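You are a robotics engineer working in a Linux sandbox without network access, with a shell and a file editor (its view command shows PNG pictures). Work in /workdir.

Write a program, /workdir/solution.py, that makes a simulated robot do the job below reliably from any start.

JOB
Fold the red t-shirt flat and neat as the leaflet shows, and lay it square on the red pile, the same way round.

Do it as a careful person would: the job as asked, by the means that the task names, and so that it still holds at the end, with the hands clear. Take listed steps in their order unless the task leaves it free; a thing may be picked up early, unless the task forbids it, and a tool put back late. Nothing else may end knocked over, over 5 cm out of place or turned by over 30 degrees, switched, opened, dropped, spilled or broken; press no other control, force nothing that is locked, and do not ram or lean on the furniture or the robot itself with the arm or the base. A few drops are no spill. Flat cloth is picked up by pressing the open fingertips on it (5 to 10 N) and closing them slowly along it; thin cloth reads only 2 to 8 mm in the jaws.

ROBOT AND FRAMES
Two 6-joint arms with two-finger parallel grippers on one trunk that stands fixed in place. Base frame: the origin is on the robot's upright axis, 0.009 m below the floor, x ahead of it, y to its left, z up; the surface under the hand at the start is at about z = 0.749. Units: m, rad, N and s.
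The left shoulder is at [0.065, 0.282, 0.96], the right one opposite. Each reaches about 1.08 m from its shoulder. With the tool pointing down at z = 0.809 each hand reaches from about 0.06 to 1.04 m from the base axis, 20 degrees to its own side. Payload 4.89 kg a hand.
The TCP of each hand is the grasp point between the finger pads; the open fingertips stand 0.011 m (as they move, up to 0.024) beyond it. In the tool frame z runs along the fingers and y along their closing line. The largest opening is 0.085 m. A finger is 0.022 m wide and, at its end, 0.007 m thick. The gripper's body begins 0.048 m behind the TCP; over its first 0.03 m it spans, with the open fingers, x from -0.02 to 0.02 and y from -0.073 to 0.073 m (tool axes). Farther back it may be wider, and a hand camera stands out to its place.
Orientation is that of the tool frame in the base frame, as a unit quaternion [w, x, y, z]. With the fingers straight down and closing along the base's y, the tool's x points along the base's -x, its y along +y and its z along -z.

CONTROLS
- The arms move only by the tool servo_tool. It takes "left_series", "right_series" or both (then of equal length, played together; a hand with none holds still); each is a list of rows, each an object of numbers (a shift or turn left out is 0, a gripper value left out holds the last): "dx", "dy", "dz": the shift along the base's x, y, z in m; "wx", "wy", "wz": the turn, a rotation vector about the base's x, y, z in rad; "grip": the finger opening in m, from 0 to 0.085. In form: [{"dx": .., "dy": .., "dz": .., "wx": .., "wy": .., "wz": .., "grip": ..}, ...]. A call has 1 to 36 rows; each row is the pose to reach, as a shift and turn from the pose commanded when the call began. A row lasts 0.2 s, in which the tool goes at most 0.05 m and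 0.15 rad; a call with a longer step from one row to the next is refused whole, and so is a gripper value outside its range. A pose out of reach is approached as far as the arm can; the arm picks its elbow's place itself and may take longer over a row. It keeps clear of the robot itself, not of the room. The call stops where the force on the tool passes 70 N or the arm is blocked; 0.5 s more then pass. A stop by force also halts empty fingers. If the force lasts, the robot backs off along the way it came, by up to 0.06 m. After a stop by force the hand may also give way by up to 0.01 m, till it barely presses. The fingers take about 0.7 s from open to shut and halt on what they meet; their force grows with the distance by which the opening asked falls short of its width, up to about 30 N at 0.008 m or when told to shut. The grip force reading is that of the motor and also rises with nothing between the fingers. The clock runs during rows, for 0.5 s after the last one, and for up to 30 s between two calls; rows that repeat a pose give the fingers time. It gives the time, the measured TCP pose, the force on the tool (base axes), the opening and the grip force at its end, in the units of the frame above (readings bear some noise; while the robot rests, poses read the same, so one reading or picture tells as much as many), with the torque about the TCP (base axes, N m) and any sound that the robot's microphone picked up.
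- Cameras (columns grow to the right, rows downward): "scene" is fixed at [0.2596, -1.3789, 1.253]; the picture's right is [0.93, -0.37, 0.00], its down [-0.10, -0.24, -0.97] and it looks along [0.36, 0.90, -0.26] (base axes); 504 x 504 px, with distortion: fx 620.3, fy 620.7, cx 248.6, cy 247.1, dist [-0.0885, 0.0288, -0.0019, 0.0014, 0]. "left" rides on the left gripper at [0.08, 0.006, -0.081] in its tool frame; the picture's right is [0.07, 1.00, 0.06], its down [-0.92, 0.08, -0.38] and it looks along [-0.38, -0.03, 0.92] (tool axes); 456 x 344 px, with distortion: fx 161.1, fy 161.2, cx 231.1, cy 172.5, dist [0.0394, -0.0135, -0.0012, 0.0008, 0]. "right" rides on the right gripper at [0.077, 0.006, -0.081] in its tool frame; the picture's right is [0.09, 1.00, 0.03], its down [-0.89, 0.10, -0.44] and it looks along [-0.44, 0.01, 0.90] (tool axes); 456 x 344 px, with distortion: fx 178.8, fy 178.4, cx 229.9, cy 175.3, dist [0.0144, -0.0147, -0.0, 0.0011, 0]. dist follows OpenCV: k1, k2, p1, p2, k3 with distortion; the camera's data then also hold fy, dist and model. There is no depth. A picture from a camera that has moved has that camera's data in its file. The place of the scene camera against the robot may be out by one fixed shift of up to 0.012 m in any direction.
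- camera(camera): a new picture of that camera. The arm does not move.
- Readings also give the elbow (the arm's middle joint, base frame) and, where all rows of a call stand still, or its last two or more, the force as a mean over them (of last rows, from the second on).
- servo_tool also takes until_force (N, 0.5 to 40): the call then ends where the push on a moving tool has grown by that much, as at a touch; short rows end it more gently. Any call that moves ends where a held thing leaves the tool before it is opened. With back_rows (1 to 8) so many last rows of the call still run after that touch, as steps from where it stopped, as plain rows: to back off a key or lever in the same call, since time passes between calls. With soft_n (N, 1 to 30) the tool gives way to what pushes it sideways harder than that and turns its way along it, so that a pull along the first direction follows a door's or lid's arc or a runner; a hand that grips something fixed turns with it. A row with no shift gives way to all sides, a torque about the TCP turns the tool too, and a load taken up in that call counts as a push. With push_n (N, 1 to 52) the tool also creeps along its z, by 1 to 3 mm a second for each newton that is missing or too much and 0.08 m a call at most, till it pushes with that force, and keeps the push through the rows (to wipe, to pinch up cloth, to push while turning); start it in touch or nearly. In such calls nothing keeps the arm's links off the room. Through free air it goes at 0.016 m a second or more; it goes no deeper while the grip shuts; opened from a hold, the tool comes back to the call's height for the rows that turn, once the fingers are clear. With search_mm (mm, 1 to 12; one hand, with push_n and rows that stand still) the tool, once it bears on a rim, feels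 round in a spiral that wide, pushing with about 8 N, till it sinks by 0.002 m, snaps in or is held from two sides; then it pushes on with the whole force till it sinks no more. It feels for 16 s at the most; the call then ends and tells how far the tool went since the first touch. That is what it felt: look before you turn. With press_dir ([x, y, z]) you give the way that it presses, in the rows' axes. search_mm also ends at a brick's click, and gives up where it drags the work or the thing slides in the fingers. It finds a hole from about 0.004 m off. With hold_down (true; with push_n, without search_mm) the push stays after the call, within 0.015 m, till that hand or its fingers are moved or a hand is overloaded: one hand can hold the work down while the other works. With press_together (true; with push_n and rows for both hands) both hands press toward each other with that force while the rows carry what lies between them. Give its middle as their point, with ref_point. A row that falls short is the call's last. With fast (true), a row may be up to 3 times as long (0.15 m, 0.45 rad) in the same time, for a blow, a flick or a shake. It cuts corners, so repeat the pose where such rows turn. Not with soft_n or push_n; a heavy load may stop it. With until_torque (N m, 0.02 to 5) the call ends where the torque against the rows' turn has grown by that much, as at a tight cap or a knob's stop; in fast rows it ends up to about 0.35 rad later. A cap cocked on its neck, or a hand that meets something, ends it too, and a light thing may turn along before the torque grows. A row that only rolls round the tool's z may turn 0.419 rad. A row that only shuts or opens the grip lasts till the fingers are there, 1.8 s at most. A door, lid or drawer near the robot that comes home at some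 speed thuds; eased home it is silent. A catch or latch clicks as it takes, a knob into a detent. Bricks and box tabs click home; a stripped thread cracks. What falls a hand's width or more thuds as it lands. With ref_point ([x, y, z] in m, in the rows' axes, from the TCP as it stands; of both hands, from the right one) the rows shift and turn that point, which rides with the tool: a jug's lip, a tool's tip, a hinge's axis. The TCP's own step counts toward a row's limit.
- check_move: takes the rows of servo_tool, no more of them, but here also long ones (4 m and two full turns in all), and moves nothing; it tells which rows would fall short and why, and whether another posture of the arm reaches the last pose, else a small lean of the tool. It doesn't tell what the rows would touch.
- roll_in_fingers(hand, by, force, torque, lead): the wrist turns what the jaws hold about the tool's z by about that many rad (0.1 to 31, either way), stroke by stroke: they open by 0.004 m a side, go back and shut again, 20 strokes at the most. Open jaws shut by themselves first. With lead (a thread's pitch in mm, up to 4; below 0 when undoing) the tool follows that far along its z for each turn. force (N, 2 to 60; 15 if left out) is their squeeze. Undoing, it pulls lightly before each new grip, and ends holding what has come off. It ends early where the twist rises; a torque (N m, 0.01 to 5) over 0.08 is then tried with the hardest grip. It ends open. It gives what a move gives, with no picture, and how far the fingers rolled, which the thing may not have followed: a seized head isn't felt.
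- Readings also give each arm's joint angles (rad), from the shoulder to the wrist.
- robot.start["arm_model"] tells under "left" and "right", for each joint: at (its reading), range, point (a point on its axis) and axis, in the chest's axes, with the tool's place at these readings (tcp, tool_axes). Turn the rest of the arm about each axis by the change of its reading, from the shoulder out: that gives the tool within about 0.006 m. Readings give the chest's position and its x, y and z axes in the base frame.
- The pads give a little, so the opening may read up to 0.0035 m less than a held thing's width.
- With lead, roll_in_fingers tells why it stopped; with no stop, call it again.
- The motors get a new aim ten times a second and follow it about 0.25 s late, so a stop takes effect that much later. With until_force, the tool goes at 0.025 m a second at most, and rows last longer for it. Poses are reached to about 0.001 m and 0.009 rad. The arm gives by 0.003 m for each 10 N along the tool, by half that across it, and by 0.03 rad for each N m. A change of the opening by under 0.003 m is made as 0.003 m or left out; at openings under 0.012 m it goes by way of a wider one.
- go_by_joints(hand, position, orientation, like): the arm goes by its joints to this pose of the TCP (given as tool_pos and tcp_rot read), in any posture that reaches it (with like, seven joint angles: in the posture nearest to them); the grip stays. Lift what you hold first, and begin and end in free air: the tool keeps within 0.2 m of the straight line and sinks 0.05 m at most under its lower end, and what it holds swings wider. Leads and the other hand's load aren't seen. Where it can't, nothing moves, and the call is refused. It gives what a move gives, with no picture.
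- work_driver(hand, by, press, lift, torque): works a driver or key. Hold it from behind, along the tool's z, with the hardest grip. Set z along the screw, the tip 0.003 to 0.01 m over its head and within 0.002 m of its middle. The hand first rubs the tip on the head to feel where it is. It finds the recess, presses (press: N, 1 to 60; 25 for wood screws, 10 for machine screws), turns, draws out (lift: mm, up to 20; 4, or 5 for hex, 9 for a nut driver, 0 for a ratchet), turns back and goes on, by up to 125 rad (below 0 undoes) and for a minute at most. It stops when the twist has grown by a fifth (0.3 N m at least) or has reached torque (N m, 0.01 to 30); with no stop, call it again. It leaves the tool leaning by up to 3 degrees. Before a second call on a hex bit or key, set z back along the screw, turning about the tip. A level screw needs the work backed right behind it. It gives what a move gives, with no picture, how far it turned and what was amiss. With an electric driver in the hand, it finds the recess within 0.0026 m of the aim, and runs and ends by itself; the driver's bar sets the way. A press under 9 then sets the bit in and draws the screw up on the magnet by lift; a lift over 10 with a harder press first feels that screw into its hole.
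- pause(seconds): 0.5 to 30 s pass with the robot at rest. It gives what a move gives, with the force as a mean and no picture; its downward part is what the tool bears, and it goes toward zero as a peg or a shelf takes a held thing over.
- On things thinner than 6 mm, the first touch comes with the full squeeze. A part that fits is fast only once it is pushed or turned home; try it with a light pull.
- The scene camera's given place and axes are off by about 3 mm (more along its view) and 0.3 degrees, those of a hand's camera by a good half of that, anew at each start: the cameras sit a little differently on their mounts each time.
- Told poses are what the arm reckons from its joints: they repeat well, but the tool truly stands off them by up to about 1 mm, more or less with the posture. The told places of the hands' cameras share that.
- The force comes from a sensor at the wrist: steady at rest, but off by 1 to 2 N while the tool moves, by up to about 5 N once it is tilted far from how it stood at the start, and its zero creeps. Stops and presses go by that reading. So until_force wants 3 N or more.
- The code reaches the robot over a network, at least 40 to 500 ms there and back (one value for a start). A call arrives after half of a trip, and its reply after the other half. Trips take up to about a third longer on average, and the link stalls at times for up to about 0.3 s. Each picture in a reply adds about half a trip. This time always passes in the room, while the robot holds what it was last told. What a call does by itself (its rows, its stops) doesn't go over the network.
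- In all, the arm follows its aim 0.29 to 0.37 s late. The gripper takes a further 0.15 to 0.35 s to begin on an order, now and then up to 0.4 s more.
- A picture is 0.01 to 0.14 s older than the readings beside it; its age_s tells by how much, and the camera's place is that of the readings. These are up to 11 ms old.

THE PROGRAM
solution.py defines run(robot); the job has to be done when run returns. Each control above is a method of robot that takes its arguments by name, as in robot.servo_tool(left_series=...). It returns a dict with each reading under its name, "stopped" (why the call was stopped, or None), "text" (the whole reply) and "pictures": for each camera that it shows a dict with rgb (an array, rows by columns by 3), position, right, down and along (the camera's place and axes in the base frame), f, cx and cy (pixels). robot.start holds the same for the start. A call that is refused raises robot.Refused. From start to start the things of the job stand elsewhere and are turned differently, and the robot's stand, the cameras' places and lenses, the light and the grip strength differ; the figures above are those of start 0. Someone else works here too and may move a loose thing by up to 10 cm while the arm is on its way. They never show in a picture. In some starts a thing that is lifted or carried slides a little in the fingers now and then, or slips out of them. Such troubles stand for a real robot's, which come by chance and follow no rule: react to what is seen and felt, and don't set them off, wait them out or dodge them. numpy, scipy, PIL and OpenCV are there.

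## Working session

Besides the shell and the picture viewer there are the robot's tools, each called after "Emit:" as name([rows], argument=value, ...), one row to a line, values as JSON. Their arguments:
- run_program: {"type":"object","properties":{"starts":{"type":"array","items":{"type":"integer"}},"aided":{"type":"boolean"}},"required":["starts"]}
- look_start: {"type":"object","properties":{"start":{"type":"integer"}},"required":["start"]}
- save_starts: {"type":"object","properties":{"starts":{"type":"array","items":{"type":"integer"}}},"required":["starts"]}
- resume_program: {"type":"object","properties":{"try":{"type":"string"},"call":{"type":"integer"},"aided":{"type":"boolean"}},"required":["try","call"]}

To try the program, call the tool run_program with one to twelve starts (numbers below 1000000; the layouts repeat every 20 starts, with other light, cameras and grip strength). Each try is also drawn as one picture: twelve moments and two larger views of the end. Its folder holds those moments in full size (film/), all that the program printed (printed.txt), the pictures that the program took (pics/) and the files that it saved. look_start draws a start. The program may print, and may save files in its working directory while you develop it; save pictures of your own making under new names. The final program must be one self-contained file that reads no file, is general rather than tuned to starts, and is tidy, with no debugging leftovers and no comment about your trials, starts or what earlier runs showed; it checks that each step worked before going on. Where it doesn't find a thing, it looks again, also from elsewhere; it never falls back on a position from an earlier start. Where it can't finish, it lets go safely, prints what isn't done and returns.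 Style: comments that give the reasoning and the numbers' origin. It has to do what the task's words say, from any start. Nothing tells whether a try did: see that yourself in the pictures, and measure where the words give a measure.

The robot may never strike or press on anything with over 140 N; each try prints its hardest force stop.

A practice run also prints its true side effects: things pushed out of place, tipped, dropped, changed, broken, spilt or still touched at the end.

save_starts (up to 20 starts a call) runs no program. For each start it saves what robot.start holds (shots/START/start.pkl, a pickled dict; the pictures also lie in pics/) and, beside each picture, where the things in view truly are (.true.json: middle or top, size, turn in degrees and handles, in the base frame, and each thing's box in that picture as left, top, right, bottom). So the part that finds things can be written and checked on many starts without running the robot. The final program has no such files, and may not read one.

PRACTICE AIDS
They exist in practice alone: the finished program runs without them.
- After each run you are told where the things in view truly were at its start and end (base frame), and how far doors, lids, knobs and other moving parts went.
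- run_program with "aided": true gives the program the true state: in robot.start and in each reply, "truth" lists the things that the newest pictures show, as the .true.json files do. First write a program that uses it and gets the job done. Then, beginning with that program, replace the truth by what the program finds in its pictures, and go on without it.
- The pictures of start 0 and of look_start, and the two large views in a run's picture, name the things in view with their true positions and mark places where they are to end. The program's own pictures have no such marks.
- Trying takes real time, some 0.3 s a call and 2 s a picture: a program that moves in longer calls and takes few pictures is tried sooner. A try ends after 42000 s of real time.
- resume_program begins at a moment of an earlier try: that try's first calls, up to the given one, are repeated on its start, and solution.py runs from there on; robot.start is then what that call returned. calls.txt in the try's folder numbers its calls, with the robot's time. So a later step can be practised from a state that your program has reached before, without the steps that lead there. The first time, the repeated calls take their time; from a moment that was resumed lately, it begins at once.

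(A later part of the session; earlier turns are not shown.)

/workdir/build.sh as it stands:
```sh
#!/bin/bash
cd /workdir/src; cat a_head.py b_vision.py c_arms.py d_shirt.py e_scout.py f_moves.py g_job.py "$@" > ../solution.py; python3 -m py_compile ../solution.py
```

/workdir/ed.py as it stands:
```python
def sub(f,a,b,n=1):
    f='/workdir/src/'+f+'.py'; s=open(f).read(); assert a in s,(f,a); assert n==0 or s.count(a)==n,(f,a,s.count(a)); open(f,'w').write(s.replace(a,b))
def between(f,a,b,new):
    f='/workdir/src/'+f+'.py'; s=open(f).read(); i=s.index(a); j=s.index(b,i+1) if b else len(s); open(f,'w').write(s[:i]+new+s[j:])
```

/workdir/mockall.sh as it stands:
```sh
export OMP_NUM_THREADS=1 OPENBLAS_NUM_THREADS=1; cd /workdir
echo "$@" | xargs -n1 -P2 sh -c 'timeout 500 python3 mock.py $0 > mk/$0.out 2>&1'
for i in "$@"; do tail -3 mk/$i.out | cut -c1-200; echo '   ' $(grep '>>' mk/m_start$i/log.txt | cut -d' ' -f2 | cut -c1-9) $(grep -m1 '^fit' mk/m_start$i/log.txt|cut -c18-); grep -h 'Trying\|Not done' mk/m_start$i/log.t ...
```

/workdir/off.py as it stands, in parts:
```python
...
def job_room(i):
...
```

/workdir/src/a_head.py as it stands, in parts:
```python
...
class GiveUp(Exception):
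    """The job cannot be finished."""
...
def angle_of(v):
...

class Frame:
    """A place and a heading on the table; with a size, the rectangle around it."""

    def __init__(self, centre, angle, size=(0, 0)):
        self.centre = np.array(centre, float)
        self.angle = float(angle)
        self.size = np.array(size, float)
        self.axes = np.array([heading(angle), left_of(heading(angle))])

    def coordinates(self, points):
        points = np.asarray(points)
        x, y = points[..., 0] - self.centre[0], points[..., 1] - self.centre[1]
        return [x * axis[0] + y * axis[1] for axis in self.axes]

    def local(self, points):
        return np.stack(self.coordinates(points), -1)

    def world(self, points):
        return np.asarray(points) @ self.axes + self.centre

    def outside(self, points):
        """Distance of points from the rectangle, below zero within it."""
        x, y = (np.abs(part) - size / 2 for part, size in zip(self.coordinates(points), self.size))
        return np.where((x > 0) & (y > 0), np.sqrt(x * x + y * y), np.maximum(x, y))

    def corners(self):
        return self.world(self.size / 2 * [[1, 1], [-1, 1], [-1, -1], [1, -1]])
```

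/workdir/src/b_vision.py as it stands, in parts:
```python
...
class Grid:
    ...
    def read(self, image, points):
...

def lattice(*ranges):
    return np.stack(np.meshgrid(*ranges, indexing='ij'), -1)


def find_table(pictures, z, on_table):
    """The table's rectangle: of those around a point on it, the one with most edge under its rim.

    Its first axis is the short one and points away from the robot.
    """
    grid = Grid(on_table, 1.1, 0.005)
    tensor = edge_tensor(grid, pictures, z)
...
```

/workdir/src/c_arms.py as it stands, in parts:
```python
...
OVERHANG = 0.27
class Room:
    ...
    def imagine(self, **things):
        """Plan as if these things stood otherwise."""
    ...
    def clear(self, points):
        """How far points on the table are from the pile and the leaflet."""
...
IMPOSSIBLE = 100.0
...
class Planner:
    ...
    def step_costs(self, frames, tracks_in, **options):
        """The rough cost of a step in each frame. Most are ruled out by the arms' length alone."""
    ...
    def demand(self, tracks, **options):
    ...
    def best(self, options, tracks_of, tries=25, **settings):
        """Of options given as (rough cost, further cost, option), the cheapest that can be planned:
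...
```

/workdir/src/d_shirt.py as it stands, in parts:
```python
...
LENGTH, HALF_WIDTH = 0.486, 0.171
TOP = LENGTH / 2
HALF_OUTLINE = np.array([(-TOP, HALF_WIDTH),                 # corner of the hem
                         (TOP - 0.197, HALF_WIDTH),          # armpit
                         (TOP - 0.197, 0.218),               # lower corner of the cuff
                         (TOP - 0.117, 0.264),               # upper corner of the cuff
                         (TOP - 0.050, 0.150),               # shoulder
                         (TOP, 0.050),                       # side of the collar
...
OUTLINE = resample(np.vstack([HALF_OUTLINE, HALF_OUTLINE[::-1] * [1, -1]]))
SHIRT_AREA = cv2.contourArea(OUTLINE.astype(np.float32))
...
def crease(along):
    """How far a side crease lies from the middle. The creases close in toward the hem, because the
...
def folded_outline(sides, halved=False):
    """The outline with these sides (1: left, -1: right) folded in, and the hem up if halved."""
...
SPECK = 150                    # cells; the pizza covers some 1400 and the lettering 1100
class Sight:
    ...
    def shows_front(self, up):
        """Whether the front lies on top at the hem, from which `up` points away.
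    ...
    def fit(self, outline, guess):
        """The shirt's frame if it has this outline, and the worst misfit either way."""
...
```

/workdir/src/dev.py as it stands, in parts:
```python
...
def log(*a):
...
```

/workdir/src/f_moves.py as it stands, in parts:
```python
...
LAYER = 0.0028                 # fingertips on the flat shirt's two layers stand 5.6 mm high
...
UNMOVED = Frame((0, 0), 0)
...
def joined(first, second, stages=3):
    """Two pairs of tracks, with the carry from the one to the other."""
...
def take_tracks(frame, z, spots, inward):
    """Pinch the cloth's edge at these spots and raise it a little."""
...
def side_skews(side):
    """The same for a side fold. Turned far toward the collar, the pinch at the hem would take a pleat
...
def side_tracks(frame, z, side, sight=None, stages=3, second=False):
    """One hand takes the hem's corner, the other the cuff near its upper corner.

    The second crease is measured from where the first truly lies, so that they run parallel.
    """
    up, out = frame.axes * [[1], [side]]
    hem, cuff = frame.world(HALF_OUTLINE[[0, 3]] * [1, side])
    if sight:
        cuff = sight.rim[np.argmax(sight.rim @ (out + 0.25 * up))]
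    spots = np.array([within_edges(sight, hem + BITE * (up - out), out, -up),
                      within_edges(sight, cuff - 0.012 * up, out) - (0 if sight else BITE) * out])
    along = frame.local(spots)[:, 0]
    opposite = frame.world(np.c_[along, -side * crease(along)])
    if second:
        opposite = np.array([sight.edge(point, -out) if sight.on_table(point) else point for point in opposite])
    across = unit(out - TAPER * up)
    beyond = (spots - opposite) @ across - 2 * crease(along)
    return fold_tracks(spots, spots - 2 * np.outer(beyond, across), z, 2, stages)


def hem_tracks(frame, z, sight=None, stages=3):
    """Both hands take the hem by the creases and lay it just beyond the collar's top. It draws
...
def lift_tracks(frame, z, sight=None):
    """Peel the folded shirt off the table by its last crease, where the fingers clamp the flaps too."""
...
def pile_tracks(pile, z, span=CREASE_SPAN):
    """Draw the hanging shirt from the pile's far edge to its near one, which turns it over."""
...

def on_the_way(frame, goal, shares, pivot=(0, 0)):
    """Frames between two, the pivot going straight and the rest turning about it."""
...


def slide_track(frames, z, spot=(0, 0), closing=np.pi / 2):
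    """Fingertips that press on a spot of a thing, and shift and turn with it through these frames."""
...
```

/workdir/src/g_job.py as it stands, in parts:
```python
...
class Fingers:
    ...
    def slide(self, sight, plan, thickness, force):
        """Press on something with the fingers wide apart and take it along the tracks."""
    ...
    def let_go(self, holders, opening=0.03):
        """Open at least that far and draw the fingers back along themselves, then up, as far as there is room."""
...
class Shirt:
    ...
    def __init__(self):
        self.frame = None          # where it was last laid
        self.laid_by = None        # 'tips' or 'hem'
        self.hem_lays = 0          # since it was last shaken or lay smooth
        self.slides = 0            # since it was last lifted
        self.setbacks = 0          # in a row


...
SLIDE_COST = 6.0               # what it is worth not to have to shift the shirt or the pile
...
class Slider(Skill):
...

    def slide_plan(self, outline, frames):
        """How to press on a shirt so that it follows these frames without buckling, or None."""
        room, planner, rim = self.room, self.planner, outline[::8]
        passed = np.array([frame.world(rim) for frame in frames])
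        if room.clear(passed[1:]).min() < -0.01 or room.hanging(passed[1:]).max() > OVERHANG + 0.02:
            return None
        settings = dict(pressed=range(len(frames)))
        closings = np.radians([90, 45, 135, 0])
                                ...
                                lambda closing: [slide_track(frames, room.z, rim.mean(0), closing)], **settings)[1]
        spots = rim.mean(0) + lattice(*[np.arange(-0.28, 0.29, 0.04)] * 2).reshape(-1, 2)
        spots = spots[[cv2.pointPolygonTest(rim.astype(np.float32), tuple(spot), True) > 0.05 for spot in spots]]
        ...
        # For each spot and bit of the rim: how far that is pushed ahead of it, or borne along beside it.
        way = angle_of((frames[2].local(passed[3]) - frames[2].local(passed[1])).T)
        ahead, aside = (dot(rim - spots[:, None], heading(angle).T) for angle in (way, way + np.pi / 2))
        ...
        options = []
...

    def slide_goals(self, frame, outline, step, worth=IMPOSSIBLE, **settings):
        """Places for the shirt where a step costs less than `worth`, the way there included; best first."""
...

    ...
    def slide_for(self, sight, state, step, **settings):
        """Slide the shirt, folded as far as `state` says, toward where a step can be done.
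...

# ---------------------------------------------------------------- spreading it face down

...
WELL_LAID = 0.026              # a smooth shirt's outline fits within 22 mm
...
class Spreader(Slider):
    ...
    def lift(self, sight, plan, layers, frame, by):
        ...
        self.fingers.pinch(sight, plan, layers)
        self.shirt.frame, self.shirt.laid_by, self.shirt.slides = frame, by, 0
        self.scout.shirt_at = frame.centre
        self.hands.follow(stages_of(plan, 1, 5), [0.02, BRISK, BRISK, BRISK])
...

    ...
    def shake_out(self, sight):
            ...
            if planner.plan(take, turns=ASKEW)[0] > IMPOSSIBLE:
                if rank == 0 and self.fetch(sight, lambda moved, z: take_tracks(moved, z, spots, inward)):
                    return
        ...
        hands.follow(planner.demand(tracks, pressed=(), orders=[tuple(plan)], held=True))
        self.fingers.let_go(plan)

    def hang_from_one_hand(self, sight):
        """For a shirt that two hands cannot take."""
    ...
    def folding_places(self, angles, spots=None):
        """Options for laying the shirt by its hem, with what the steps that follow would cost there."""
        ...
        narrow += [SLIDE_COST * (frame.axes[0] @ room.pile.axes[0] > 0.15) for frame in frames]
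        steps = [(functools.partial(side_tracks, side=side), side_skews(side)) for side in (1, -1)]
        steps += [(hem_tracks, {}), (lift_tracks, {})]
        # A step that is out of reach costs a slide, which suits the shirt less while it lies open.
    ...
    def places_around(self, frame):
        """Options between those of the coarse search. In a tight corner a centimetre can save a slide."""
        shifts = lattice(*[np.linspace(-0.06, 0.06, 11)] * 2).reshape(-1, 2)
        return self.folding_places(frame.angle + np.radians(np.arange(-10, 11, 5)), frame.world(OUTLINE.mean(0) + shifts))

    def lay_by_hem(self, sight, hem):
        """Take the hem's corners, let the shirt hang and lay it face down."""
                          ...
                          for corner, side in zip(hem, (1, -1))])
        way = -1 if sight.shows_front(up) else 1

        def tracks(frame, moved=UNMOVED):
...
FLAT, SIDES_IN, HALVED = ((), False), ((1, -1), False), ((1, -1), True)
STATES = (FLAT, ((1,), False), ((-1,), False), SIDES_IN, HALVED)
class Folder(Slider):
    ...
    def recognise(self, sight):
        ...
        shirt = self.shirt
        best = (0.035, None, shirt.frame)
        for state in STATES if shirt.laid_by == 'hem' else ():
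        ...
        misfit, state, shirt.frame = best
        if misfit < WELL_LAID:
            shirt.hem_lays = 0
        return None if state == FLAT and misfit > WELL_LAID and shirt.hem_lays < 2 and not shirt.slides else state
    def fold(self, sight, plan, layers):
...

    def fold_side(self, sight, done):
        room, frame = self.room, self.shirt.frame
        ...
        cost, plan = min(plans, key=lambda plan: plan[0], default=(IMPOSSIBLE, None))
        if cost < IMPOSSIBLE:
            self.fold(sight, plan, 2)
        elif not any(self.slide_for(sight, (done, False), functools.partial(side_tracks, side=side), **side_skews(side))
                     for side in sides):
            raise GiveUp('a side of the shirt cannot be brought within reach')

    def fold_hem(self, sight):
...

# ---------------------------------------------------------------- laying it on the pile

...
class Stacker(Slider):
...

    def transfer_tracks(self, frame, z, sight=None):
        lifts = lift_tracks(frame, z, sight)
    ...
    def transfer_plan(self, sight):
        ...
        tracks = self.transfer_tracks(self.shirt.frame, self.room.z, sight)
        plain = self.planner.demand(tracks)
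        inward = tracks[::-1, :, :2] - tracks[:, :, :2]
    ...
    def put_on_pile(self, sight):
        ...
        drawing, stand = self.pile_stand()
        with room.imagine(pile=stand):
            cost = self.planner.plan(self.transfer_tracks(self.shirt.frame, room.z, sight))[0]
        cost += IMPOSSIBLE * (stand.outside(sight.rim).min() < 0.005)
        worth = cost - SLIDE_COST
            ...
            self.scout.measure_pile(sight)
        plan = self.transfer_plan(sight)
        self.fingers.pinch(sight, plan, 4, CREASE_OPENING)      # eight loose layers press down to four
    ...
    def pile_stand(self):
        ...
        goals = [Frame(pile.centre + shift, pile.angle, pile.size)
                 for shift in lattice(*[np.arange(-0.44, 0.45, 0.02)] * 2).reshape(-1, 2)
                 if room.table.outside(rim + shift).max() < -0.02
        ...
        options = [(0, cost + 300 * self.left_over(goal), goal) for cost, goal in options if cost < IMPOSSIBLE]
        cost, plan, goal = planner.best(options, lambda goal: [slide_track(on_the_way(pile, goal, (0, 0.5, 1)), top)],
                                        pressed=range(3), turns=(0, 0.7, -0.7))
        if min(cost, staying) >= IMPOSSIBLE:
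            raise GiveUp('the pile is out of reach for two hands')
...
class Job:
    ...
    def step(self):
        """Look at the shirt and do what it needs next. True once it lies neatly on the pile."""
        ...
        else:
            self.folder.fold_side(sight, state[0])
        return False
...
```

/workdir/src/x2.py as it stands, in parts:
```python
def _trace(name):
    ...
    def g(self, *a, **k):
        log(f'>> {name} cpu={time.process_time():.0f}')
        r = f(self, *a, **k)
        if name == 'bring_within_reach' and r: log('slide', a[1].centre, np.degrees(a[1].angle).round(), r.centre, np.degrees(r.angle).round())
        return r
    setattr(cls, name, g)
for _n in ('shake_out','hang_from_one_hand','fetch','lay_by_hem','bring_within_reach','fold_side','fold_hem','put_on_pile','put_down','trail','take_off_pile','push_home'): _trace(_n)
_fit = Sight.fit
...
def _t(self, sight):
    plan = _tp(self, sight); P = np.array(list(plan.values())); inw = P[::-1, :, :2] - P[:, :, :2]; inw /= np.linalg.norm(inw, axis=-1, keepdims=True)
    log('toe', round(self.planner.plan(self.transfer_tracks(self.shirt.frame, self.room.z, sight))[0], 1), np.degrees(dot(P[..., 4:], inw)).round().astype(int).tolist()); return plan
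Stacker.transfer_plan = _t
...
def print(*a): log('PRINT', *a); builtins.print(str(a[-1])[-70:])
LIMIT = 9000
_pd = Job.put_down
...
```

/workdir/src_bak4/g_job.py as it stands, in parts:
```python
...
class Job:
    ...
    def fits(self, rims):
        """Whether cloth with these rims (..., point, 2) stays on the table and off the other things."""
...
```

```bash
cd /workdir && cat > e2.py <<'E'
from ed import *
sub('g_job','''        way = -1 if sight.shows_front(up) else 1
''','''        # A shake leaves the collar end flopped over on top. If that shows no print, it covers the front.
        flopped = self.shirt.laid_by == 'tips' and lying.local(sight.rim)[:, 0].max() < 0.74 * LENGTH
        way = -1 if sight.shows_front(up) or flopped and len(sight.pizza) < SPECK else 1
''')
sub('g_job','''        steps = [(functools.partial(side_tracks, side=side), side_skews(side)) for side in (1, -1)]
''','''        # A shirt that sets out hanging over the pile brushes it, which tucks the sleeves under.
        hanging = [(TOP + 0.08, across) for across in (-0.2, 0, 0.2)]
        narrow += [10 * (room.pile.outside(frame.world(hanging)).min() < 0) for frame in frames]
        steps = [(functools.partial(side_tracks, side=side), side_skews(side)) for side in (1, -1)]
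''')
sub('g_job','''        self.laid_by = None        # 'tips' or 'hem'
''','''        self.laid_by = None        # 'tips' or 'hem'
        self.folds = 0             # made since then
''')
sub('g_job','''        self.shirt.frame, self.shirt.laid_by, self.shirt.slides = frame, by, 0
''','''        self.shirt.frame, self.shirt.laid_by, self.shirt.folds, self.shirt.slides = frame, by, 0, 0
''')
between('g_job','''        best = (0.035, None, shirt.frame)''','''        if misfit < WELL_LAID:
            shirt.hem_lays = 0''','''        fits = [(0.035, 1, None, shirt.frame)]
        for state in STATES if shirt.laid_by == 'hem' else ():
            outline = folded_outline(*state)
            if 0.8 - OVERHANG < sight.area / cv2.contourArea(outline.astype(np.float32)) < 1.25:
                frame, misfit = sight.fit(outline, shirt.frame)
                # A side that hangs over the table's rim looks like a folded one, so the folds made count too.
                expected = misfit < 0.035 and len(state[0]) + state[1] == shirt.folds
                fits.append((misfit - 0.01 * expected, misfit, state, frame))
        _, misfit, state, shirt.frame = min(fits, key=lambda fit: fit[0])
''')
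sub('g_job','''            raise
        self.fingers.let_go(plan)
''','''            raise
        self.shirt.folds += 1
        self.fingers.let_go(plan)
''')
sub('g_job','''        if cost < IMPOSSIBLE:
            self.fold(sight, plan, 2)
        elif not any(self.slide_for(sight, (done, False), functools.partial(side_tracks, side=side), **side_skews(side))
                     for side in sides):
            raise GiveUp('a side of the shirt cannot be brought within reach')
''','''        worth = cost - SLIDE_COST * (2 + self.shirt.slides)
        if worth > 0 and any(self.slide_for(sight, (done, False), functools.partial(side_tracks, side=side),
                                            worth=worth, **side_skews(side)) for side in sides):
            return
        if cost >= IMPOSSIBLE:
            raise GiveUp('a side of the shirt cannot be brought within reach')
        self.fold(sight, plan, 2)
''')
E
python3 e2.py; for i in $(seq 0 19); do echo $i $(grep '>>' mk/m_start$i/log.txt | cut -d' ' -f2 | cut -c1-9) $(grep -m1 '^fit' mk/m_start$i/log.txt|cut -c18-); done > mk_old.txt; cat mk_old.txt; ./build.sh dev.py x2.py; time ./mockall.sh 0 2 7 19 207 227
```

```text
0 shake_out lay_by_he fold_side fold_side fold_hem put_on_pi push_home push_home push_home push_home 0.007 [0.689 0.036] 72.0
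1 shake_out lay_by_he fold_side fold_side bring_wit fold_side fold_hem bring_wit fold_hem put_on_pi put_down put_on_pi put_down put_on_pi put_down put_on_pi .007 [ 0.713 -0.008] 192.4
2 shake_out lay_by_he fold_side fold_side fold_hem put_on_pi push_home push_home push_home 0.007 [0.543 0.006] 209.0
3 shake_out lay_by_he fold_side fold_side fold_hem put_on_pi 0.009 [0.608 0.046] 181.0
4 shake_out lay_by_he fold_side fold_side fold_hem put_on_pi .007 [0.54 0.087] 140.4
5 shake_out lay_by_he fold_side fold_side fold_hem put_on_pi push_home push_home push_home 0.007 [0.618 0.013] 177.4
6 shake_out lay_by_he fold_side fold_side fold_hem bring_wit put_down fold_hem bring_wit put_down .008 [0.747 0.135] 193.7
7 shake_out lay_by_he fold_side fold_side fold_hem bring_wit fold_hem put_on_pi bring_wit put_on_pi push_home push_home 0.008 [ 0.739 -0.263] 245.4
8 shake_out lay_by_he fold_side fold_side fold_hem bring_wit fold_hem put_on_pi .007 [0.595 0.088] 211.4
9
10 shake_out lay_by_he fold_side fold_side bring_wit fold_side fold_hem bring_wit fold_hem put_on_pi .006 [0.581 0.282] 145.6
11
12 shake_out lay_by_he fold_side fold_side fold_hem put_on_pi .007 [0.58 0.031] 189.4
13 shake_out lay_by_he fold_side fold_side put_down fold_side put_down fold_side put_down fold_side put_down fold_side put_down fold_side put_down fold_side put_down fold_side put_down fold_side put_down fold_side put_down fold_side put_down fold_side put_down fold_side put_down fold_side put_down fold_side put_down fold_side put_down fold_side put_down fold_side put_down fold_side put_down fold_side put_down fold_side put_down fold_side put_down fold_side put_down fold_side put_down fold_side put_down fold_side put_down fold_side put_down .007 [0.725 0.061] 176.8
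14
15
16 shake_out lay_by_he fold_side fold_side fold_hem put_on_pi .006 [0.622 0.134] 96.2
17
18 shake_out lay_by_he fold_side fold_side fold_hem bring_wit fold_hem put_on_pi 0.006 [ 0.719 -0.038] 133.1
19 shake_out fetch bring_wit shake_out lay_by_he fold_side fold_side fold_hem bring_wit fold_hem put_on_pi bring_wit push_home push_home push_home 0.006 [ 0.826 -0.042] 174.6
Still running in the background as job /tmp/bash_jobs.1000/b39058feb72f (pid 21817).grep: mk/m_start9/log.txt: No such file or directory
grep: mk/m_start9/log.txt: No such file or directory
grep: mk/m_start11/log.txt: No such file or directory
grep: mk/m_start11/log.txt: No such file or directory
grep: mk/m_start14/log.txt: No such file or directory
grep: mk/m_start14/log.txt: No such file or directory
grep: mk/m_start15/log.txt: No such file or directory
grep: mk/m_start15/log.txt: No such file or directory
grep: mk/m_start17/log.txt: No such file or directory
grep: mk/m_start17/log.txt: No such file or directory
```

```bash
tail -n +21 /tmp/bash_jobs.1000/b39058feb72f/stdout; tail -3 /tmp/bash_jobs.1000/b39058feb72f/stderr
```

```text
room 0 sim 305 awake 115 cpu 111 on pile [-0.118 -0.102] [0.128 0.103]
    shake_out lay_by_he fold_side fold_side fold_hem bring_wit fold_hem put_on_pi push_home push_home push_home push_home 0.006 [0.687 0.091] 207.0
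room 2 sim 244 awake 87 cpu 109 on pile [-0.119 -0.102] [0.129 0.104]
    shake_out lay_by_he fold_side fold_side fold_hem put_on_pi push_home push_home push_home 0.007 [0.543 0.006] 209.0
room 7 sim 331 awake 125 cpu 135 on pile [-0.119 -0.102] [0.127 0.103]
    shake_out lay_by_he fold_side fold_side bring_wit fold_side fold_hem put_on_pi bring_wit put_on_pi push_home push_home 0.008 [ 0.801 -0.234] 235.5
    shake_out fetch bring_wit shake_out lay_by_he fold_side fold_side bring_wit fold_side fold_hem bring_wit fold_hem put_on_pi bring_wit put_on_pi bring_wit put_on_pi bring_wit put_on_pi bring_wit put_on_pi bring_wit put_on_pi bring_wit put_on_pi bring_wit put_on_pi bring_wit put_on_pi bring_wit put_on_pi bring_wit put_on_pi bring_wit put_on_pi bring_wit put_on_pi bring_wit put_on_pi bring_wit put_on_pi bring_wit 0.007 [0.857 0.034] 169.5
room 207 sim 378 awake 150 cpu 121 on pile [-0.12  -0.103] [0.127 0.102]
    shake_out lay_by_he fold_side fold_side bring_wit fold_side fold_hem bring_wit fold_hem put_on_pi bring_wit put_on_pi bring_wit push_home push_home push_home 0.006 [ 0.81 -0.196] 245.2
room 227 sim 289 awake 113 cpu 110 on pile [-0.119 -0.104] [0.129 0.101]
    shake_out lay_by_he fold_side fold_side fold_hem bring_wit fold_hem put_on_pi bring_wit put_on_pi bring_wit 0.006 [ 0.717 -0.12 ] 145.4
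real	10m11.437s
user	17m25.562s
sys	0m22.307s
```

```bash
cd /workdir && grep '^slide\|^fit\|>>' mk/m_start19/log.txt | cut -c1-120 | head -50; python3 roomview.py 19 0; for r in runs/04[128]_start{600,620,0,400}; do grep -m1 '^fit' $r/log.txt; done 2>/dev/null; grep -m1 '^fit' runs/049_start640/log.txt
```

```text
>> shake_out cpu=1
>> fetch cpu=2
>> bring_within_reach cpu=2
slide [0. 0.] 0.0 [-0.053  0.322] -24.0
>> shake_out cpu=8
>> lay_by_hem cpu=16
fit [0.486 0.527] 0.007 [0.857 0.034] 169.5
fit [0.486 0.367] 0.075 [ 0.844 -0.037] 168.6
fit [0.486 0.367] 0.075 [0.871 0.106] 170.2
>> fold_side cpu=56
fit [0.486 0.527] 0.08 [0.87  0.107] 169.9
fit [0.486 0.367] 0.006 [0.857 0.034] 169.3
fit [0.486 0.367] 0.051 [0.87  0.107] 170.0
>> fold_side cpu=57
>> bring_within_reach cpu=57
slide [0.857 0.034] 169.0 [ 1.023 -0.023] 241.0
fit [0.486 0.527] 0.079 [ 1.023 -0.022] 241.3
fit [0.486 0.367] 0.006 [ 1.024 -0.022] 241.4
fit [0.486 0.367] 0.051 [0.959 0.012] 242.2
>> fold_side cpu=70
fit [0.486 0.527] 0.08 [ 1.023 -0.022] 241.2
fit [0.486 0.367] 0.079 [ 1.024 -0.023] 241.5
fit [0.486 0.367] 0.077 [ 1.022 -0.022] 241.5
fit [0.486 0.207] 0.006 [ 1.023 -0.022] 241.5
>> fold_hem cpu=71
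>> bring_within_reach cpu=71
slide [ 1.023 -0.022] 241.0 [ 0.797 -0.013] 265.0
fit [0.486 0.527] 0.03 [ 0.725 -0.009] 266.9
fit [0.486 0.367] 0.006 [ 0.798 -0.013] 265.4
fit [0.486 0.367] 0.031 [ 0.725 -0.009] 266.7
fit [0.486 0.207] 0.006 [ 0.798 -0.013] 265.4
>> fold_hem cpu=76
fit [0.236 0.207] 0.012 [ 0.799 -0.02 ] 264.8
>> put_on_pile cpu=77
>> bring_within_reach cpu=85
slide [ 0.799 -0.02 ] 265.0 [0.784 0.076] 289.0
fit [0.236 0.207] 0.013 [0.783 0.076] 289.2
>> put_on_pile cpu=113
>> bring_within_reach cpu=120
slide [0.783 0.076] 289.0 [0.783 0.076] 289.0
fit [0.236 0.207] 0.012 [0.783 0.076] 289.2
>> put_on_pile cpu=144
>> bring_within_reach cpu=150
slide [0.783 0.076] 289.0 [0.783 0.076] 289.0
fit [0.236 0.207] 0.012 [0.784 0.076] 289.2
>> put_on_pile cpu=174
>> bring_within_reach cpu=181
slide [0.784 0.076] 289.0 [0.783 0.076] 289.0
fit [0.236 0.207] 0.012 [0.783 0.076] 289.2
>> put_on_pile cpu=203
fit [0.486 0.527] 0.012 [ 0.618 -0.011] 186.7
fit [0.486 0.527] 0.013 [0.616 0.022] 186.1
fit [0.486 0.527] 0.023 [0.612 0.044] 184.8
```

View /workdir/v/a.png

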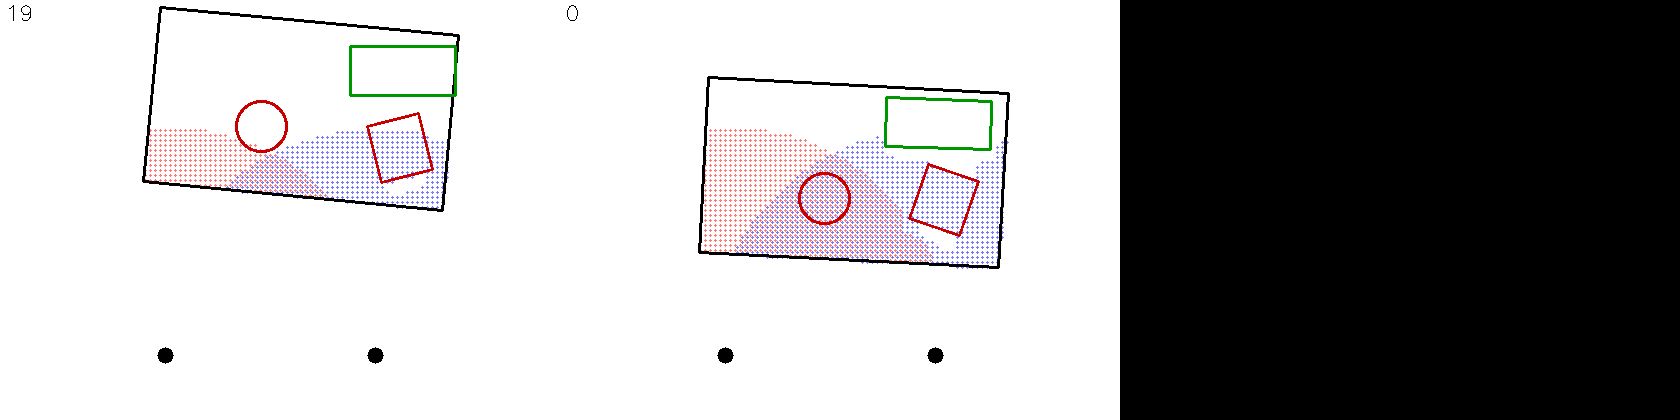

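```bash
cd /workdir && cat > e3.py <<'E'
from ed import *
sub('f_moves','''def on_the_way(frame''','''def going_with(tracks):
    """Tracks as a step that follows the cloth: its frame takes points to where their cloth is slid."""
    tracks = np.array(tracks)
    return lambda moved, z: np.concatenate([moved.world(tracks[..., :2]), tracks[..., 2:4] + (0, moved.angle),
                                            tracks[..., 4:] @ moved.axes], -1)


def on_the_way(frame''')
between('g_job','''    def slide_goals(self''','''# ---------------------------------------------------------------- spreading''','''    def slide_goals(self, outline, step, worth=IMPOSSIBLE, **settings):
        """Moves of the shirt after which a step costs less than `worth`, the move included; best first."""
        room, planner, pivot = self.room, self.planner, outline.mean(0)
        # An open shirt wrinkles when it is turned; creases stiffen a folded one.
        limpness = 12 if cv2.contourArea(outline.astype(np.float32)) > 0.62 * SHIRT_AREA else 2.5
        goals = {}
        for turn in np.radians(sorted(range(-168, 181, 12), key=abs)):
            if limpness * abs(turn) > (min(goals.values()) if len(goals) > 2 else worth):
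                break
            places, costs = room.places(outline, [turn])
            costs += [limpness * abs(turn) + 8 * np.linalg.norm(at.world(pivot) - pivot) for at in places]
            places, costs = places[costs < worth], costs[costs < worth]
            cost, _, place = planner.best(zip(planner.step_costs(places, step, **settings), costs, places),
                                          lambda place: step(place, room.z), tries=5, **settings)
            if cost < min(worth, IMPOSSIBLE):
                goals[place] = cost
        return sorted(goals, key=goals.get)

    def fetch(self, sight, step, state=None, pile=None, **settings):
        """Slide the shirt as far toward a good place for a step as the hands can go with it; False if
        there is none. `state` says how far it is folded, and `pile` where the pile is going to stand."""
        shirt = self.shirt
        if not state and shirt.slides > 3:
            return False       # a crumpled shirt may only be bunching up under the fingers
        outline = shirt.frame.world(folded_outline(*state)) if state else sight.rim
        pivot = outline.mean(0)
        with self.room.imagine(pile=pile or self.room.pile):
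            goals = self.slide_goals(outline, step, **settings)
        for some in (goals[:3], goals[3:]):
            for share, goal in itertools.product((1, 0.6, 0.35, 0.2), some):
                frames = on_the_way(UNMOVED, goal, np.linspace(0, share, 5), pivot)
                plan = self.slide_plan(outline, frames)
                if plan:
                    self.fingers.slide(sight, plan, LAYER * min(2 * SHIRT_AREA / sight.area, 8), 5)
                    self.scout.shirt_at = frames[-1].world(pivot)
                    shirt.frame = Frame(frames[-1].world(shirt.frame.centre), shirt.frame.angle + frames[-1].angle)
                    shirt.slides += 1
                    return True
        return False


''')
sub('g_job','''        self.frame = None          # where it was last laid''','''        self.frame = UNMOVED       # where it was last laid''')
sub('g_job','self.fetch(sight, lambda moved, z: take_tracks(moved, z, spots, inward))','self.fetch(sight, going_with(take))')
between('g_job','''    def fold_side(self''','''# ---------------------------------------------------------------- laying it on''','''    def fold_side(self, sight, state):
        """Fold in the side that is easier to reach, or slide the shirt if that makes one much easier."""
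        room, frame, (done, _) = self.room, self.shirt.frame, state
        options = []
        for side in {1, -1} - set(done):
            # A corner that hangs over the table's rim can neither be measured nor pinched.
            hangs = room.table.outside(frame.world(HALF_OUTLINE[:3] * [1, side])).max() > 0
            tracks = side_tracks(frame, room.z, side, None if hangs else sight, 7, bool(done))
            cost, plan = self.planner.plan(tracks, **side_skews(side))
            options.append((min(cost + IMPOSSIBLE * hangs, IMPOSSIBLE), side, plan, going_with(tracks)))
        cost, _, plan, _ = min(options)
        worth = cost - SLIDE_COST * (2 + self.shirt.slides)
        if any(self.fetch(sight, step, state, worth=worth, **side_skews(side)) for _, side, _, step in sorted(options)):
            return
        if cost >= IMPOSSIBLE:
            raise GiveUp('a side of the shirt cannot be brought within reach')
        self.fold(sight, plan, 2)

    def fold_hem(self, sight):
        frame, z = self.shirt.frame, self.room.z
        hangs = self.room.table.outside(frame.world([(-TOP, crease(-TOP)), (-TOP, -crease(-TOP))])).max() > 0
        tracks = hem_tracks(frame, z, None if hangs else sight, 7)
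        cost, plan = self.planner.plan(tracks)
        if cost < IMPOSSIBLE:
            self.fold(sight, plan, 4)
        elif not self.fetch(sight, going_with(tracks), SIDES_IN):
            raise GiveUp('the hem cannot be brought within reach')


''')
sub('g_job','self.folder.fold_side(sight, state[0])','self.folder.fold_side(sight, state)')
sub('f_moves','    if second:\n','    if second and sight:\n')
between('g_job','''    def transfer_tracks(self''','''        plain = self.planner.demand(tracks)''','''    def transfer_tracks(self, lifts):
        span = np.linalg.norm((lifts[0][-1] - lifts[1][-1])[:2])
        return joined(lifts, pile_tracks(self.room.pile, self.room.z + self.room.pile_height, span))

    def transfer_plan(self, lifts):
        """Fingers that swing apart while they hold the crease work the inner flaps out of the
        fold. So they turn toward each other after the pinch, and keep that lean if they can."""
        tracks = self.transfer_tracks(lifts)
''')
sub('g_job','''        with room.imagine(pile=stand):
            cost = self.planner.plan(self.transfer_tracks(self.shirt.frame, room.z, sight))[0]
''','''        lifts = lift_tracks(self.shirt.frame, room.z, sight)
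        with room.imagine(pile=stand):
            cost = self.planner.plan(self.transfer_tracks(lifts))[0]
''')
sub('g_job','''        worth = cost - SLIDE_COST
        if worth > SLIDE_COST / 2 and self.slide_for(sight, HALVED, self.transfer_tracks, pile=stand, worth=worth):
''','''        worth, lifts_in = cost - SLIDE_COST, going_with(lifts)
        if worth > SLIDE_COST / 2 and self.fetch(sight, lambda moved, z: self.transfer_tracks(lifts_in(moved, z)),
                                                 HALVED, stand, worth=worth):
''')
sub('g_job','plan = self.transfer_plan(sight)','plan = self.transfer_plan(lifts)')
s=open('src/x2.py').read()
s=s.replace("""        if name == 'bring_within_reach' and r: log('slide', a[1].centre, np.degrees(a[1].angle).round(), r.centre, np.degrees(r.angle).round())
""","""        if name == 'fetch' and r: log('>> SLID', F.centre, np.degrees(F.angle).round(), self.shirt.frame.centre, np.degrees(self.shirt.frame.angle).round())
""").replace("        log(f'>> {name} cpu","        F = self.shirt.frame\n        if name != 'fetch': log(f'>> {name} cpu").replace("'bring_within_reach',","").replace("self.transfer_tracks(self.shirt.frame, self.room.z, sight)","self.transfer_tracks(sight)")
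open('src/x2.py','w').write(s)
E
python3 e3.py; ./build.sh dev.py x2.py; ./mockall.sh 19 0 615 638
```

```text
room 19 sim 426 awake 175 cpu 182 on pile [-0.119 -0.104] [0.128 0.101]
    shake_out SLID shake_out lay_by_he fold_side fold_side SLID fold_side fold_hem SLID fold_hem put_on_pi SLID put_on_pi SLID put_on_pi push_home push_home push_home 0.007 [0.857 0.034] 169.5
room 0 sim 300 awake 113 cpu 130 on pile [-0.119 -0.102] [0.127 0.102]
    shake_out lay_by_he fold_side fold_side fold_hem SLID fold_hem put_on_pi push_home push_home push_home push_home 0.006 [0.687 0.091] 207.0
room 615 sim 315 awake 145 cpu 64 on pile [-0.119 -0.103] [0.127 0.102]
    shake_out SLID shake_out lay_by_he fold_side fold_side SLID fold_side fold_hem SLID fold_hem put_on_pi 0.007 [0.74 0.047] 128.6
room 638 sim 222 awake 89 cpu 72 on pile [-0.251  0.203] [0.25  0.503]
    shake_out SLID shake_out lay_by_he fold_side fold_side SLID fold_side fold_hem SLID fold_hem put_down 0.008 [0.814 0.021] 158.2
      1 Not done: folding the shirt and laying it on the pile (the hem cannot be brought within reach).
```

```bash
cd /workdir && grep '>>' mk/m_start638/log.txt | cut -c1-120; grep '>>' mk/m_start0/log.txt | cut -c1-120; python3 roomview.py 638 615; (timeout 500 python3 land.py 638 > l638.txt &  timeout 500 python3 land.py 0 > l0.txt; wait); cat l638.txt l0.txt
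```

```text
>> shake_out cpu=1
>> SLID [0. 0.] 0.0 [-0.121 -0.032] 0.0
>> shake_out cpu=6
>> lay_by_hem cpu=11
>> fold_side cpu=48
>> fold_side cpu=49
>> SLID [0.814 0.02 ] 158.0 [ 0.748 -0.122] 158.0
>> fold_side cpu=58
>> fold_hem cpu=59
>> SLID [ 0.749 -0.122] 158.0 [ 0.762 -0.095] 141.0
>> fold_hem cpu=67
>> put_down cpu=72
>> shake_out cpu=1
>> lay_by_hem cpu=17
>> fold_side cpu=74
>> fold_side cpu=75
>> fold_hem cpu=76
>> SLID [0.687 0.092] 207.0 [0.629 0.062] 267.0
>> fold_hem cpu=108
>> put_on_pile cpu=109
>> push_home cpu=124
>> push_home cpu=124
>> push_home cpu=125
>> push_home cpu=125
room 638 pile angle -53
  88 cost 79.3 [0.773 0.012] free -0.127 lean [23, -23] steps [99, np.float64(16.2), 99, np.float64(2.3)] retake 99
  103 cost 58.7 [ 0.75  -0.009] free -0.094 lean [15, -32] steps [99, np.float64(8.8), 99, np.float64(1.2)] retake 99
  118 cost 53.5 [ 0.706 -0.05 ] free -0.1 lean [7, -40] steps [99, np.float64(3.1), 99, np.float64(0.7)] retake 99
  133 cost 52.7 [0.793 0.032] free -0.096 lean [2, -53] steps [np.float64(1.8), 99, 99, np.float64(0.3)] retake 99
  148 cost 52.4 [0.814 0.052] free -0.1 lean [0, -57] steps [np.float64(2.0), 99, 99, np.float64(0.2)] retake 99
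  163 cost 49.5 [0.812 0.009] free -0.065 lean [-30, -46] steps [np.float64(5.9), 99, 99, np.float64(0.2)] retake 7.9
  178 cost 69.5 [0.834 0.029] free -0.098 lean [-33, -31] steps [np.float64(19.7), 99, 99, np.float64(0.2)] retake 99
  193 cost 76.9 [ 0.767 -0.076] free -0.083 lean [-32, -14] steps [99, 99, 99, np.float64(0.2)] retake 99
  223 cost 87.8 [0.771 0.007] free -0.114 lean [-55, 24] steps [99, 99, 99, np.float64(0.3)] retake 99
room 0 pile angle -19
  -3 cost 14.0 [0.722 0.061] free 0.03 lean [20, 24] steps [np.float64(0.1), np.float64(0.8), np.float64(2.1), np.float64(0.5)] retake 0.0
  72 cost 18.6 [0.688 0.036] free 0.013 lean [24, 4] steps [np.float64(0.1), np.float64(11.3), np.float64(2.7), np.float64(1.0)] retake 0.0
  87 cost 15.5 [0.721 0.094] free 0.006 lean [24, -3] steps [np.float64(0.0), np.float64(5.1), np.float64(4.7), np.float64(1.5)] retake 0.0
  102 cost 25.8 [0.752 0.122] free 0.012 lean [24, -5] steps [np.float64(0.1), np.float64(14.1), 99, np.float64(0.9)] retake 1.0
  117 cost 34.2 [0.783 0.151] free 0.037 lean [24, -22] steps [np.float64(0.3), 99, 99, np.float64(0.6)] retake 99
  132 cost 21.4 [0.714 0.004] free -0.007 lean [12, -29] steps [np.float64(2.0), np.float64(8.2), 99, np.float64(0.3)] retake 6.3
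  147 cost 16.4 [0.684 0.005] free -0.004 lean [24, -17] steps [np.float64(0.3), np.float64(5.6), 99, np.float64(0.2)] retake 1.6
  162 cost 15.9 [ 0.652 -0.024] free -0.04 lean [4, -14] steps [np.float64(0.1), np.float64(2.5), 99, np.float64(0.2)] retake 0.2
  177 cost 14.6 [0.686 0.063] free -0.006 lean [0, 1] steps [np.float64(1.9), np.float64(3.2), 99, np.float64(0.2)] retake 0.9
  192 cost 13.5 [0.688 0.092] free -0.01 lean [-17, 13] steps [np.float64(2.5), np.float64(0.6), 99, np.float64(0.2)] retake 0.8
  207 cost 12.8 [0.688 0.092] free -0.005 lean [-32, 24] steps [np.float64(2.2), np.float64(0.1), 99, np.float64(0.2)] retake 1.7
  222 cost 17.3 [0.719 0.09 ] free -0.008 lean [-45, 13] steps [np.float64(4.4), np.float64(0.5), 99, np.float64(0.2)] retake 99
  237 cost 21.4 [0.749 0.088] free 0.007 lean [11, -31] steps [np.float64(7.0), np.float64(0.1), 99, np.float64(2.6)] retake 99
  252 cost 19.8 [0.751 0.117] free 0.012 lean [15, -34] steps [np.float64(6.8), np.float64(0.1), 99, np.float64(2.5)] retake 99
  267 cost 24.6 [0.72  0.089] free 0.006 lean [20, 0] steps [np.float64(7.1), np.float64(0.1), np.float64(6.6), np.float64(1.6)] retake 1.0
  282 cost 26.2 [0.688 0.03 ] free 0.013 lean [-3, 24] steps [np.float64(11.8), np.float64(0.1), np.float64(3.7), np.float64(1.0)] retake 0.0
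  297 cost 41.9 [0.725 0.149] free 0.002 lean [0, 13] steps [99, np.float64(0.7), np.float64(4.1), np.float64(0.8)] retake 0.2
  312 cost 43.9 [0.727 0.179] free -0.02 lean [12, 14] steps [99, np.float64(2.3), np.float64(2.6), np.float64(0.6)] retake 99
  327 cost 42.3 [0.728 0.18 ] free -0.023 lean [21, 24] steps [99, np.float64(2.5), np.float64(1.7), np.float64(0.4)] retake 99
  342 cost 16.9 [0.722 0.06 ] free -0.006 lean [24, 24] steps [np.float64(0.6), np.float64(0.7), np.float64(2.6), np.float64(0.5)] retake 0.0
```

View /workdir/v/a.png

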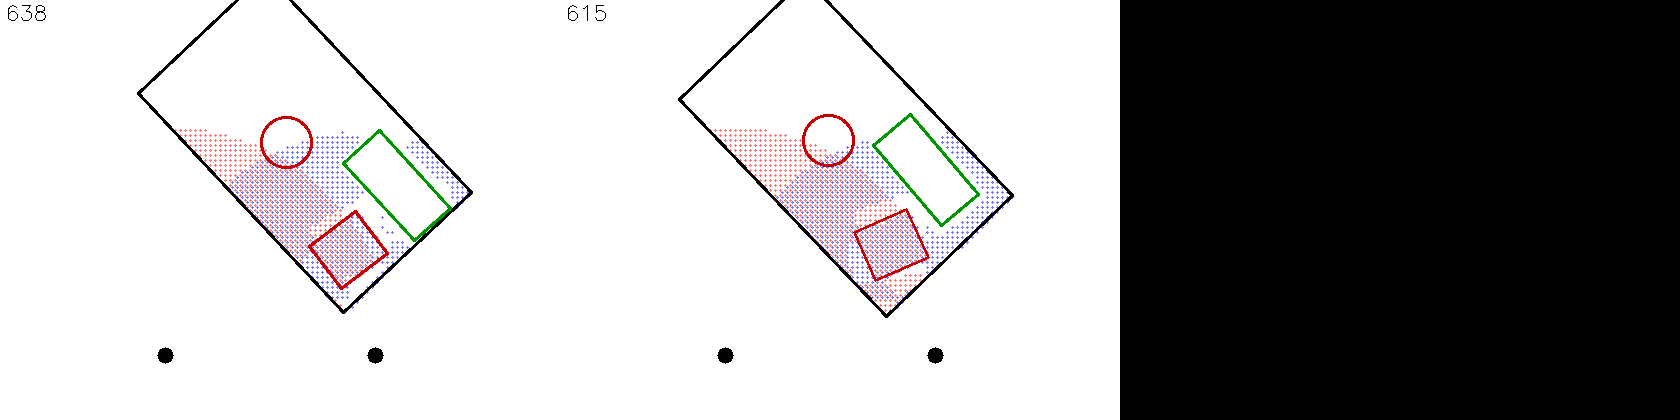

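```bash
cd /workdir && cat > t26.py <<'E'
from off import *
job=job_room(638); r=job.room; sl=job.folder
for F in (Frame((.749,-.122),np.radians(158)),Frame((.762,-.095),np.radians(141))):
    outline=F.world(folded_outline(*SIDES_IN)); pivot=outline.mean(0)
    print('now',r.clear(outline).min(),r.hanging(outline))
    goals=sl.slide_goals(outline,going_with(hem_tracks(F,r.z,None,7)))
    for g in goals:
        o=[]
        for share in (1,.6,.35,.2):
            fr=on_the_way(UNMOVED,g,np.linspace(0,share,5),pivot); p=np.array([f.world(outline[::8]) for f in fr])
            o.append((round(r.clear(p[1:]).min(),3).item(),round(r.hanging(p[1:]).max(),2).item(),bool(sl.slide_plan(outline,fr))))
        print(g.world(F.centre),round(np.degrees(g.angle+F.angle)),o)
E
python3 t26.py
```

```text
now 0.024402666801078478 0.03350032722624876
[0.816 0.012] 74 [(-0.013, 0.11, False), (-0.022, 0.11, False), (-0.012, 0.09, False), (0.009, 0.08, True)]
[0.756 0.076] 38 [(-0.028, 0.18, False), (-0.013, 0.18, False), (-0.023, 0.16, False), (-0.012, 0.11, False)]
[ 0.818 -0.034] 14 [(-0.047, 0.06, False), (-0.038, 0.06, False), (-0.043, 0.06, False), (-0.036, 0.06, False)]
[0.776 0.055] 50 [(-0.016, 0.16, False), (-0.025, 0.17, False), (-0.02, 0.14, False), (-0.004, 0.1, True)]
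[0.796 0.033] 62 [(-0.005, 0.14, True), (-0.017, 0.14, False), (-0.027, 0.12, False), (0.004, 0.09, True)]
[ 0.796 -0.055] 2 [(-0.044, 0.06, False), (-0.037, 0.06, False), (-0.042, 0.06, False), (-0.052, 0.06, False)]
now 0.00836833033912462 0.07541555432086662
[0.755 0.034] 45 [(-0.014, 0.15, False), (-0.029, 0.15, False), (-0.027, 0.14, False), (-0.029, 0.12, False)]
[ 0.818 -0.034] 9 [(-0.023, 0.07, False), (-0.038, 0.08, False), (-0.033, 0.08, False), (-0.038, 0.08, False)]
[ 0.817 -0.033] 21 [(-0.024, 0.07, False), (-0.041, 0.08, False), (-0.036, 0.08, False), (-0.041, 0.08, False)]
[0.797 0.033] 57 [(-0.02, 0.13, False), (-0.018, 0.13, False), (-0.023, 0.13, False), (-0.029, 0.11, False)]
[ 0.816 -0.077] -3 [(-0.031, 0.04, False), (-0.039, 0.07, False), (-0.036, 0.06, False), (-0.039, 0.07, False)]
```

```bash
cd /workdir && cat > e4.py <<'E'
from ed import *
sub('g_job','''    def slide_plan(self, outline, frames):''','''    def slide_way(self, outline, goal, share):
        """Five frames that take the shirt this share of the way to a goal, swerving as little as
        keeps it on the table and off the other things; or None."""
        pivot, frames = outline.mean(0), [UNMOVED]
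        swerves = np.array(sorted(square(0.06, 0.01), key=np.linalg.norm))
        for part in np.linspace(0, share, 5)[1:]:
            spots = pivot + part * (goal.world(pivot) - pivot) + swerves
            frames.extend(self.room.places(outline, [part * goal.angle], spots)[0][:1])
        return frames if len(frames) == 5 else None

    def slide_plan(self, outline, frames):''')
sub('g_job','''        passed = np.array([frame.world(rim) for frame in frames])
        if room.clear(passed[1:]).min() < -0.01 or room.hanging(passed[1:]).max() > OVERHANG + 0.02:
            return None
''','')
sub('g_job','angle_of((frames[2].local(passed[3]) - frames[2].local(passed[1])).T)','angle_of((frames[3].world(rim) - frames[1].world(rim)).T) - frames[2].angle')
sub('g_job','''                frames = on_the_way(UNMOVED, goal, np.linspace(0, share, 5), pivot)
                plan = self.slide_plan(outline, frames)
''','''                frames = self.slide_way(outline, goal, share)
                plan = frames and self.slide_plan(outline, frames)
''')
sub('g_job','''        pivot = outline.mean(0)
        with self.room.imagine(pile=pile''','''        with self.room.imagine(pile=pile''')
sub('g_job','frames[-1].world(pivot)','frames[-1].world(outline.mean(0))')
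sub('g_job','lattice(*[np.arange(-0.28, 0.29, 0.04)] * 2).reshape(-1, 2)','square(0.28, 0.04)')
sub('g_job','lattice(*[np.arange(-0.44, 0.45, 0.02)] * 2).reshape(-1, 2)','square(0.44, 0.02)')
sub('g_job','''        shifts = lattice(*[np.linspace(-0.06, 0.06, 11)] * 2).reshape(-1, 2)
        return self.folding_places(frame.angle + np.radians(np.arange(-10, 11, 5)), frame.world(OUTLINE.mean(0) + shifts))
''','''        return self.folding_places(frame.angle + np.radians(np.arange(-10, 11, 5)),
                                   frame.world(OUTLINE.mean(0) + square(0.06, 0.012)))
''')
sub('b_vision','''def lattice(*ranges):
    return np.stack(np.meshgrid(*ranges, indexing='ij'), -1)


''','')
sub('a_head','''class Frame:''','''def lattice(*ranges):
    return np.stack(np.meshgrid(*ranges, indexing='ij'), -1)


def square(half, step):
    """Points that fill a square around the origin."""
    return lattice(*[np.arange(-half, half + step / 2, step)] * 2).reshape(-1, 2)


class Frame:''')
between('f_moves','def on_the_way','def slide_track','')
sub('g_job','''        cost, plan, goal = planner.best(options, lambda goal: [slide_track(on_the_way(pile, goal, (0, 0.5, 1)), top)],
                                        pressed=range(3), turns=(0, 0.7, -0.7))
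''','''
        def drawing_to(goal):
            return [slide_track([Frame(spot, pile.angle) for spot in np.linspace(pile.centre, goal.centre, 3)], top)]

        cost, plan, goal = planner.best(options, drawing_to, pressed=range(3), turns=(0, 0.7, -0.7))
''')
E
python3 e4.py; ./build.sh dev.py x2.py; ./mockall.sh 638 415 7 629 219 18
```

```text
room 638 sim 324 awake 141 cpu 84 on pile [-0.119 -0.102] [0.125 0.102]
    shake_out SLID shake_out lay_by_he fold_side fold_side SLID fold_side fold_hem SLID fold_hem put_on_pi 0.008 [0.814 0.021] 158.2
room 415 sim 306 awake 136 cpu 78 on pile [-0.12  -0.102] [0.126 0.104]
    shake_out SLID shake_out lay_by_he fold_side fold_side SLID fold_side fold_hem SLID fold_hem put_on_pi 0.006 [0.776 0.056] 124.2
room 7 sim 325 awake 121 cpu 152 on pile [-0.12  -0.103] [0.128 0.101]
    shake_out lay_by_he fold_side fold_side SLID fold_side fold_hem put_on_pi SLID put_on_pi push_home push_home 0.008 [ 0.801 -0.234] 235.5
room 629 sim 254 awake 109 cpu 145 on pile [-0.119 -0.101] [0.129 0.105]
    shake_out lay_by_he fold_side fold_side fold_hem SLID fold_hem put_on_pi 0.007 [0.639 0.052] 204.3
  !! reach left 7 [ 0.99  0.21  0.76 -2.22  0.14  0.07] 0.009 0.132 pinch fold fold_side
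room 219 sim 402 awake 170 cpu 163 on pile [-0.119 -0.105] [0.126 0.103]
    shake_out SLID shake_out lay_by_he fold_side fold_side SLID fold_side fold_hem SLID fold_hem put_on_pi SLID put_on_pi push_home push_home push_home 0.006 [ 0.835 -0.073] 174.4
room 18 sim 258 awake 103 cpu 31 on pile [-0.12  -0.102] [0.126 0.103]
    shake_out lay_by_he fold_side fold_side fold_hem SLID fold_hem put_on_pi 0.006 [ 0.71 -0.063] 123.0
```

```bash
cd /workdir && sed -i 's/^LIMIT = 9000/LIMIT = 10000/' src/x2.py && ./build.sh dev.py x2.py && cp -r src src_bak11 && python3 -m pyflakes solution.py | head
```

```text
python3.13: No module named pyflakes
```

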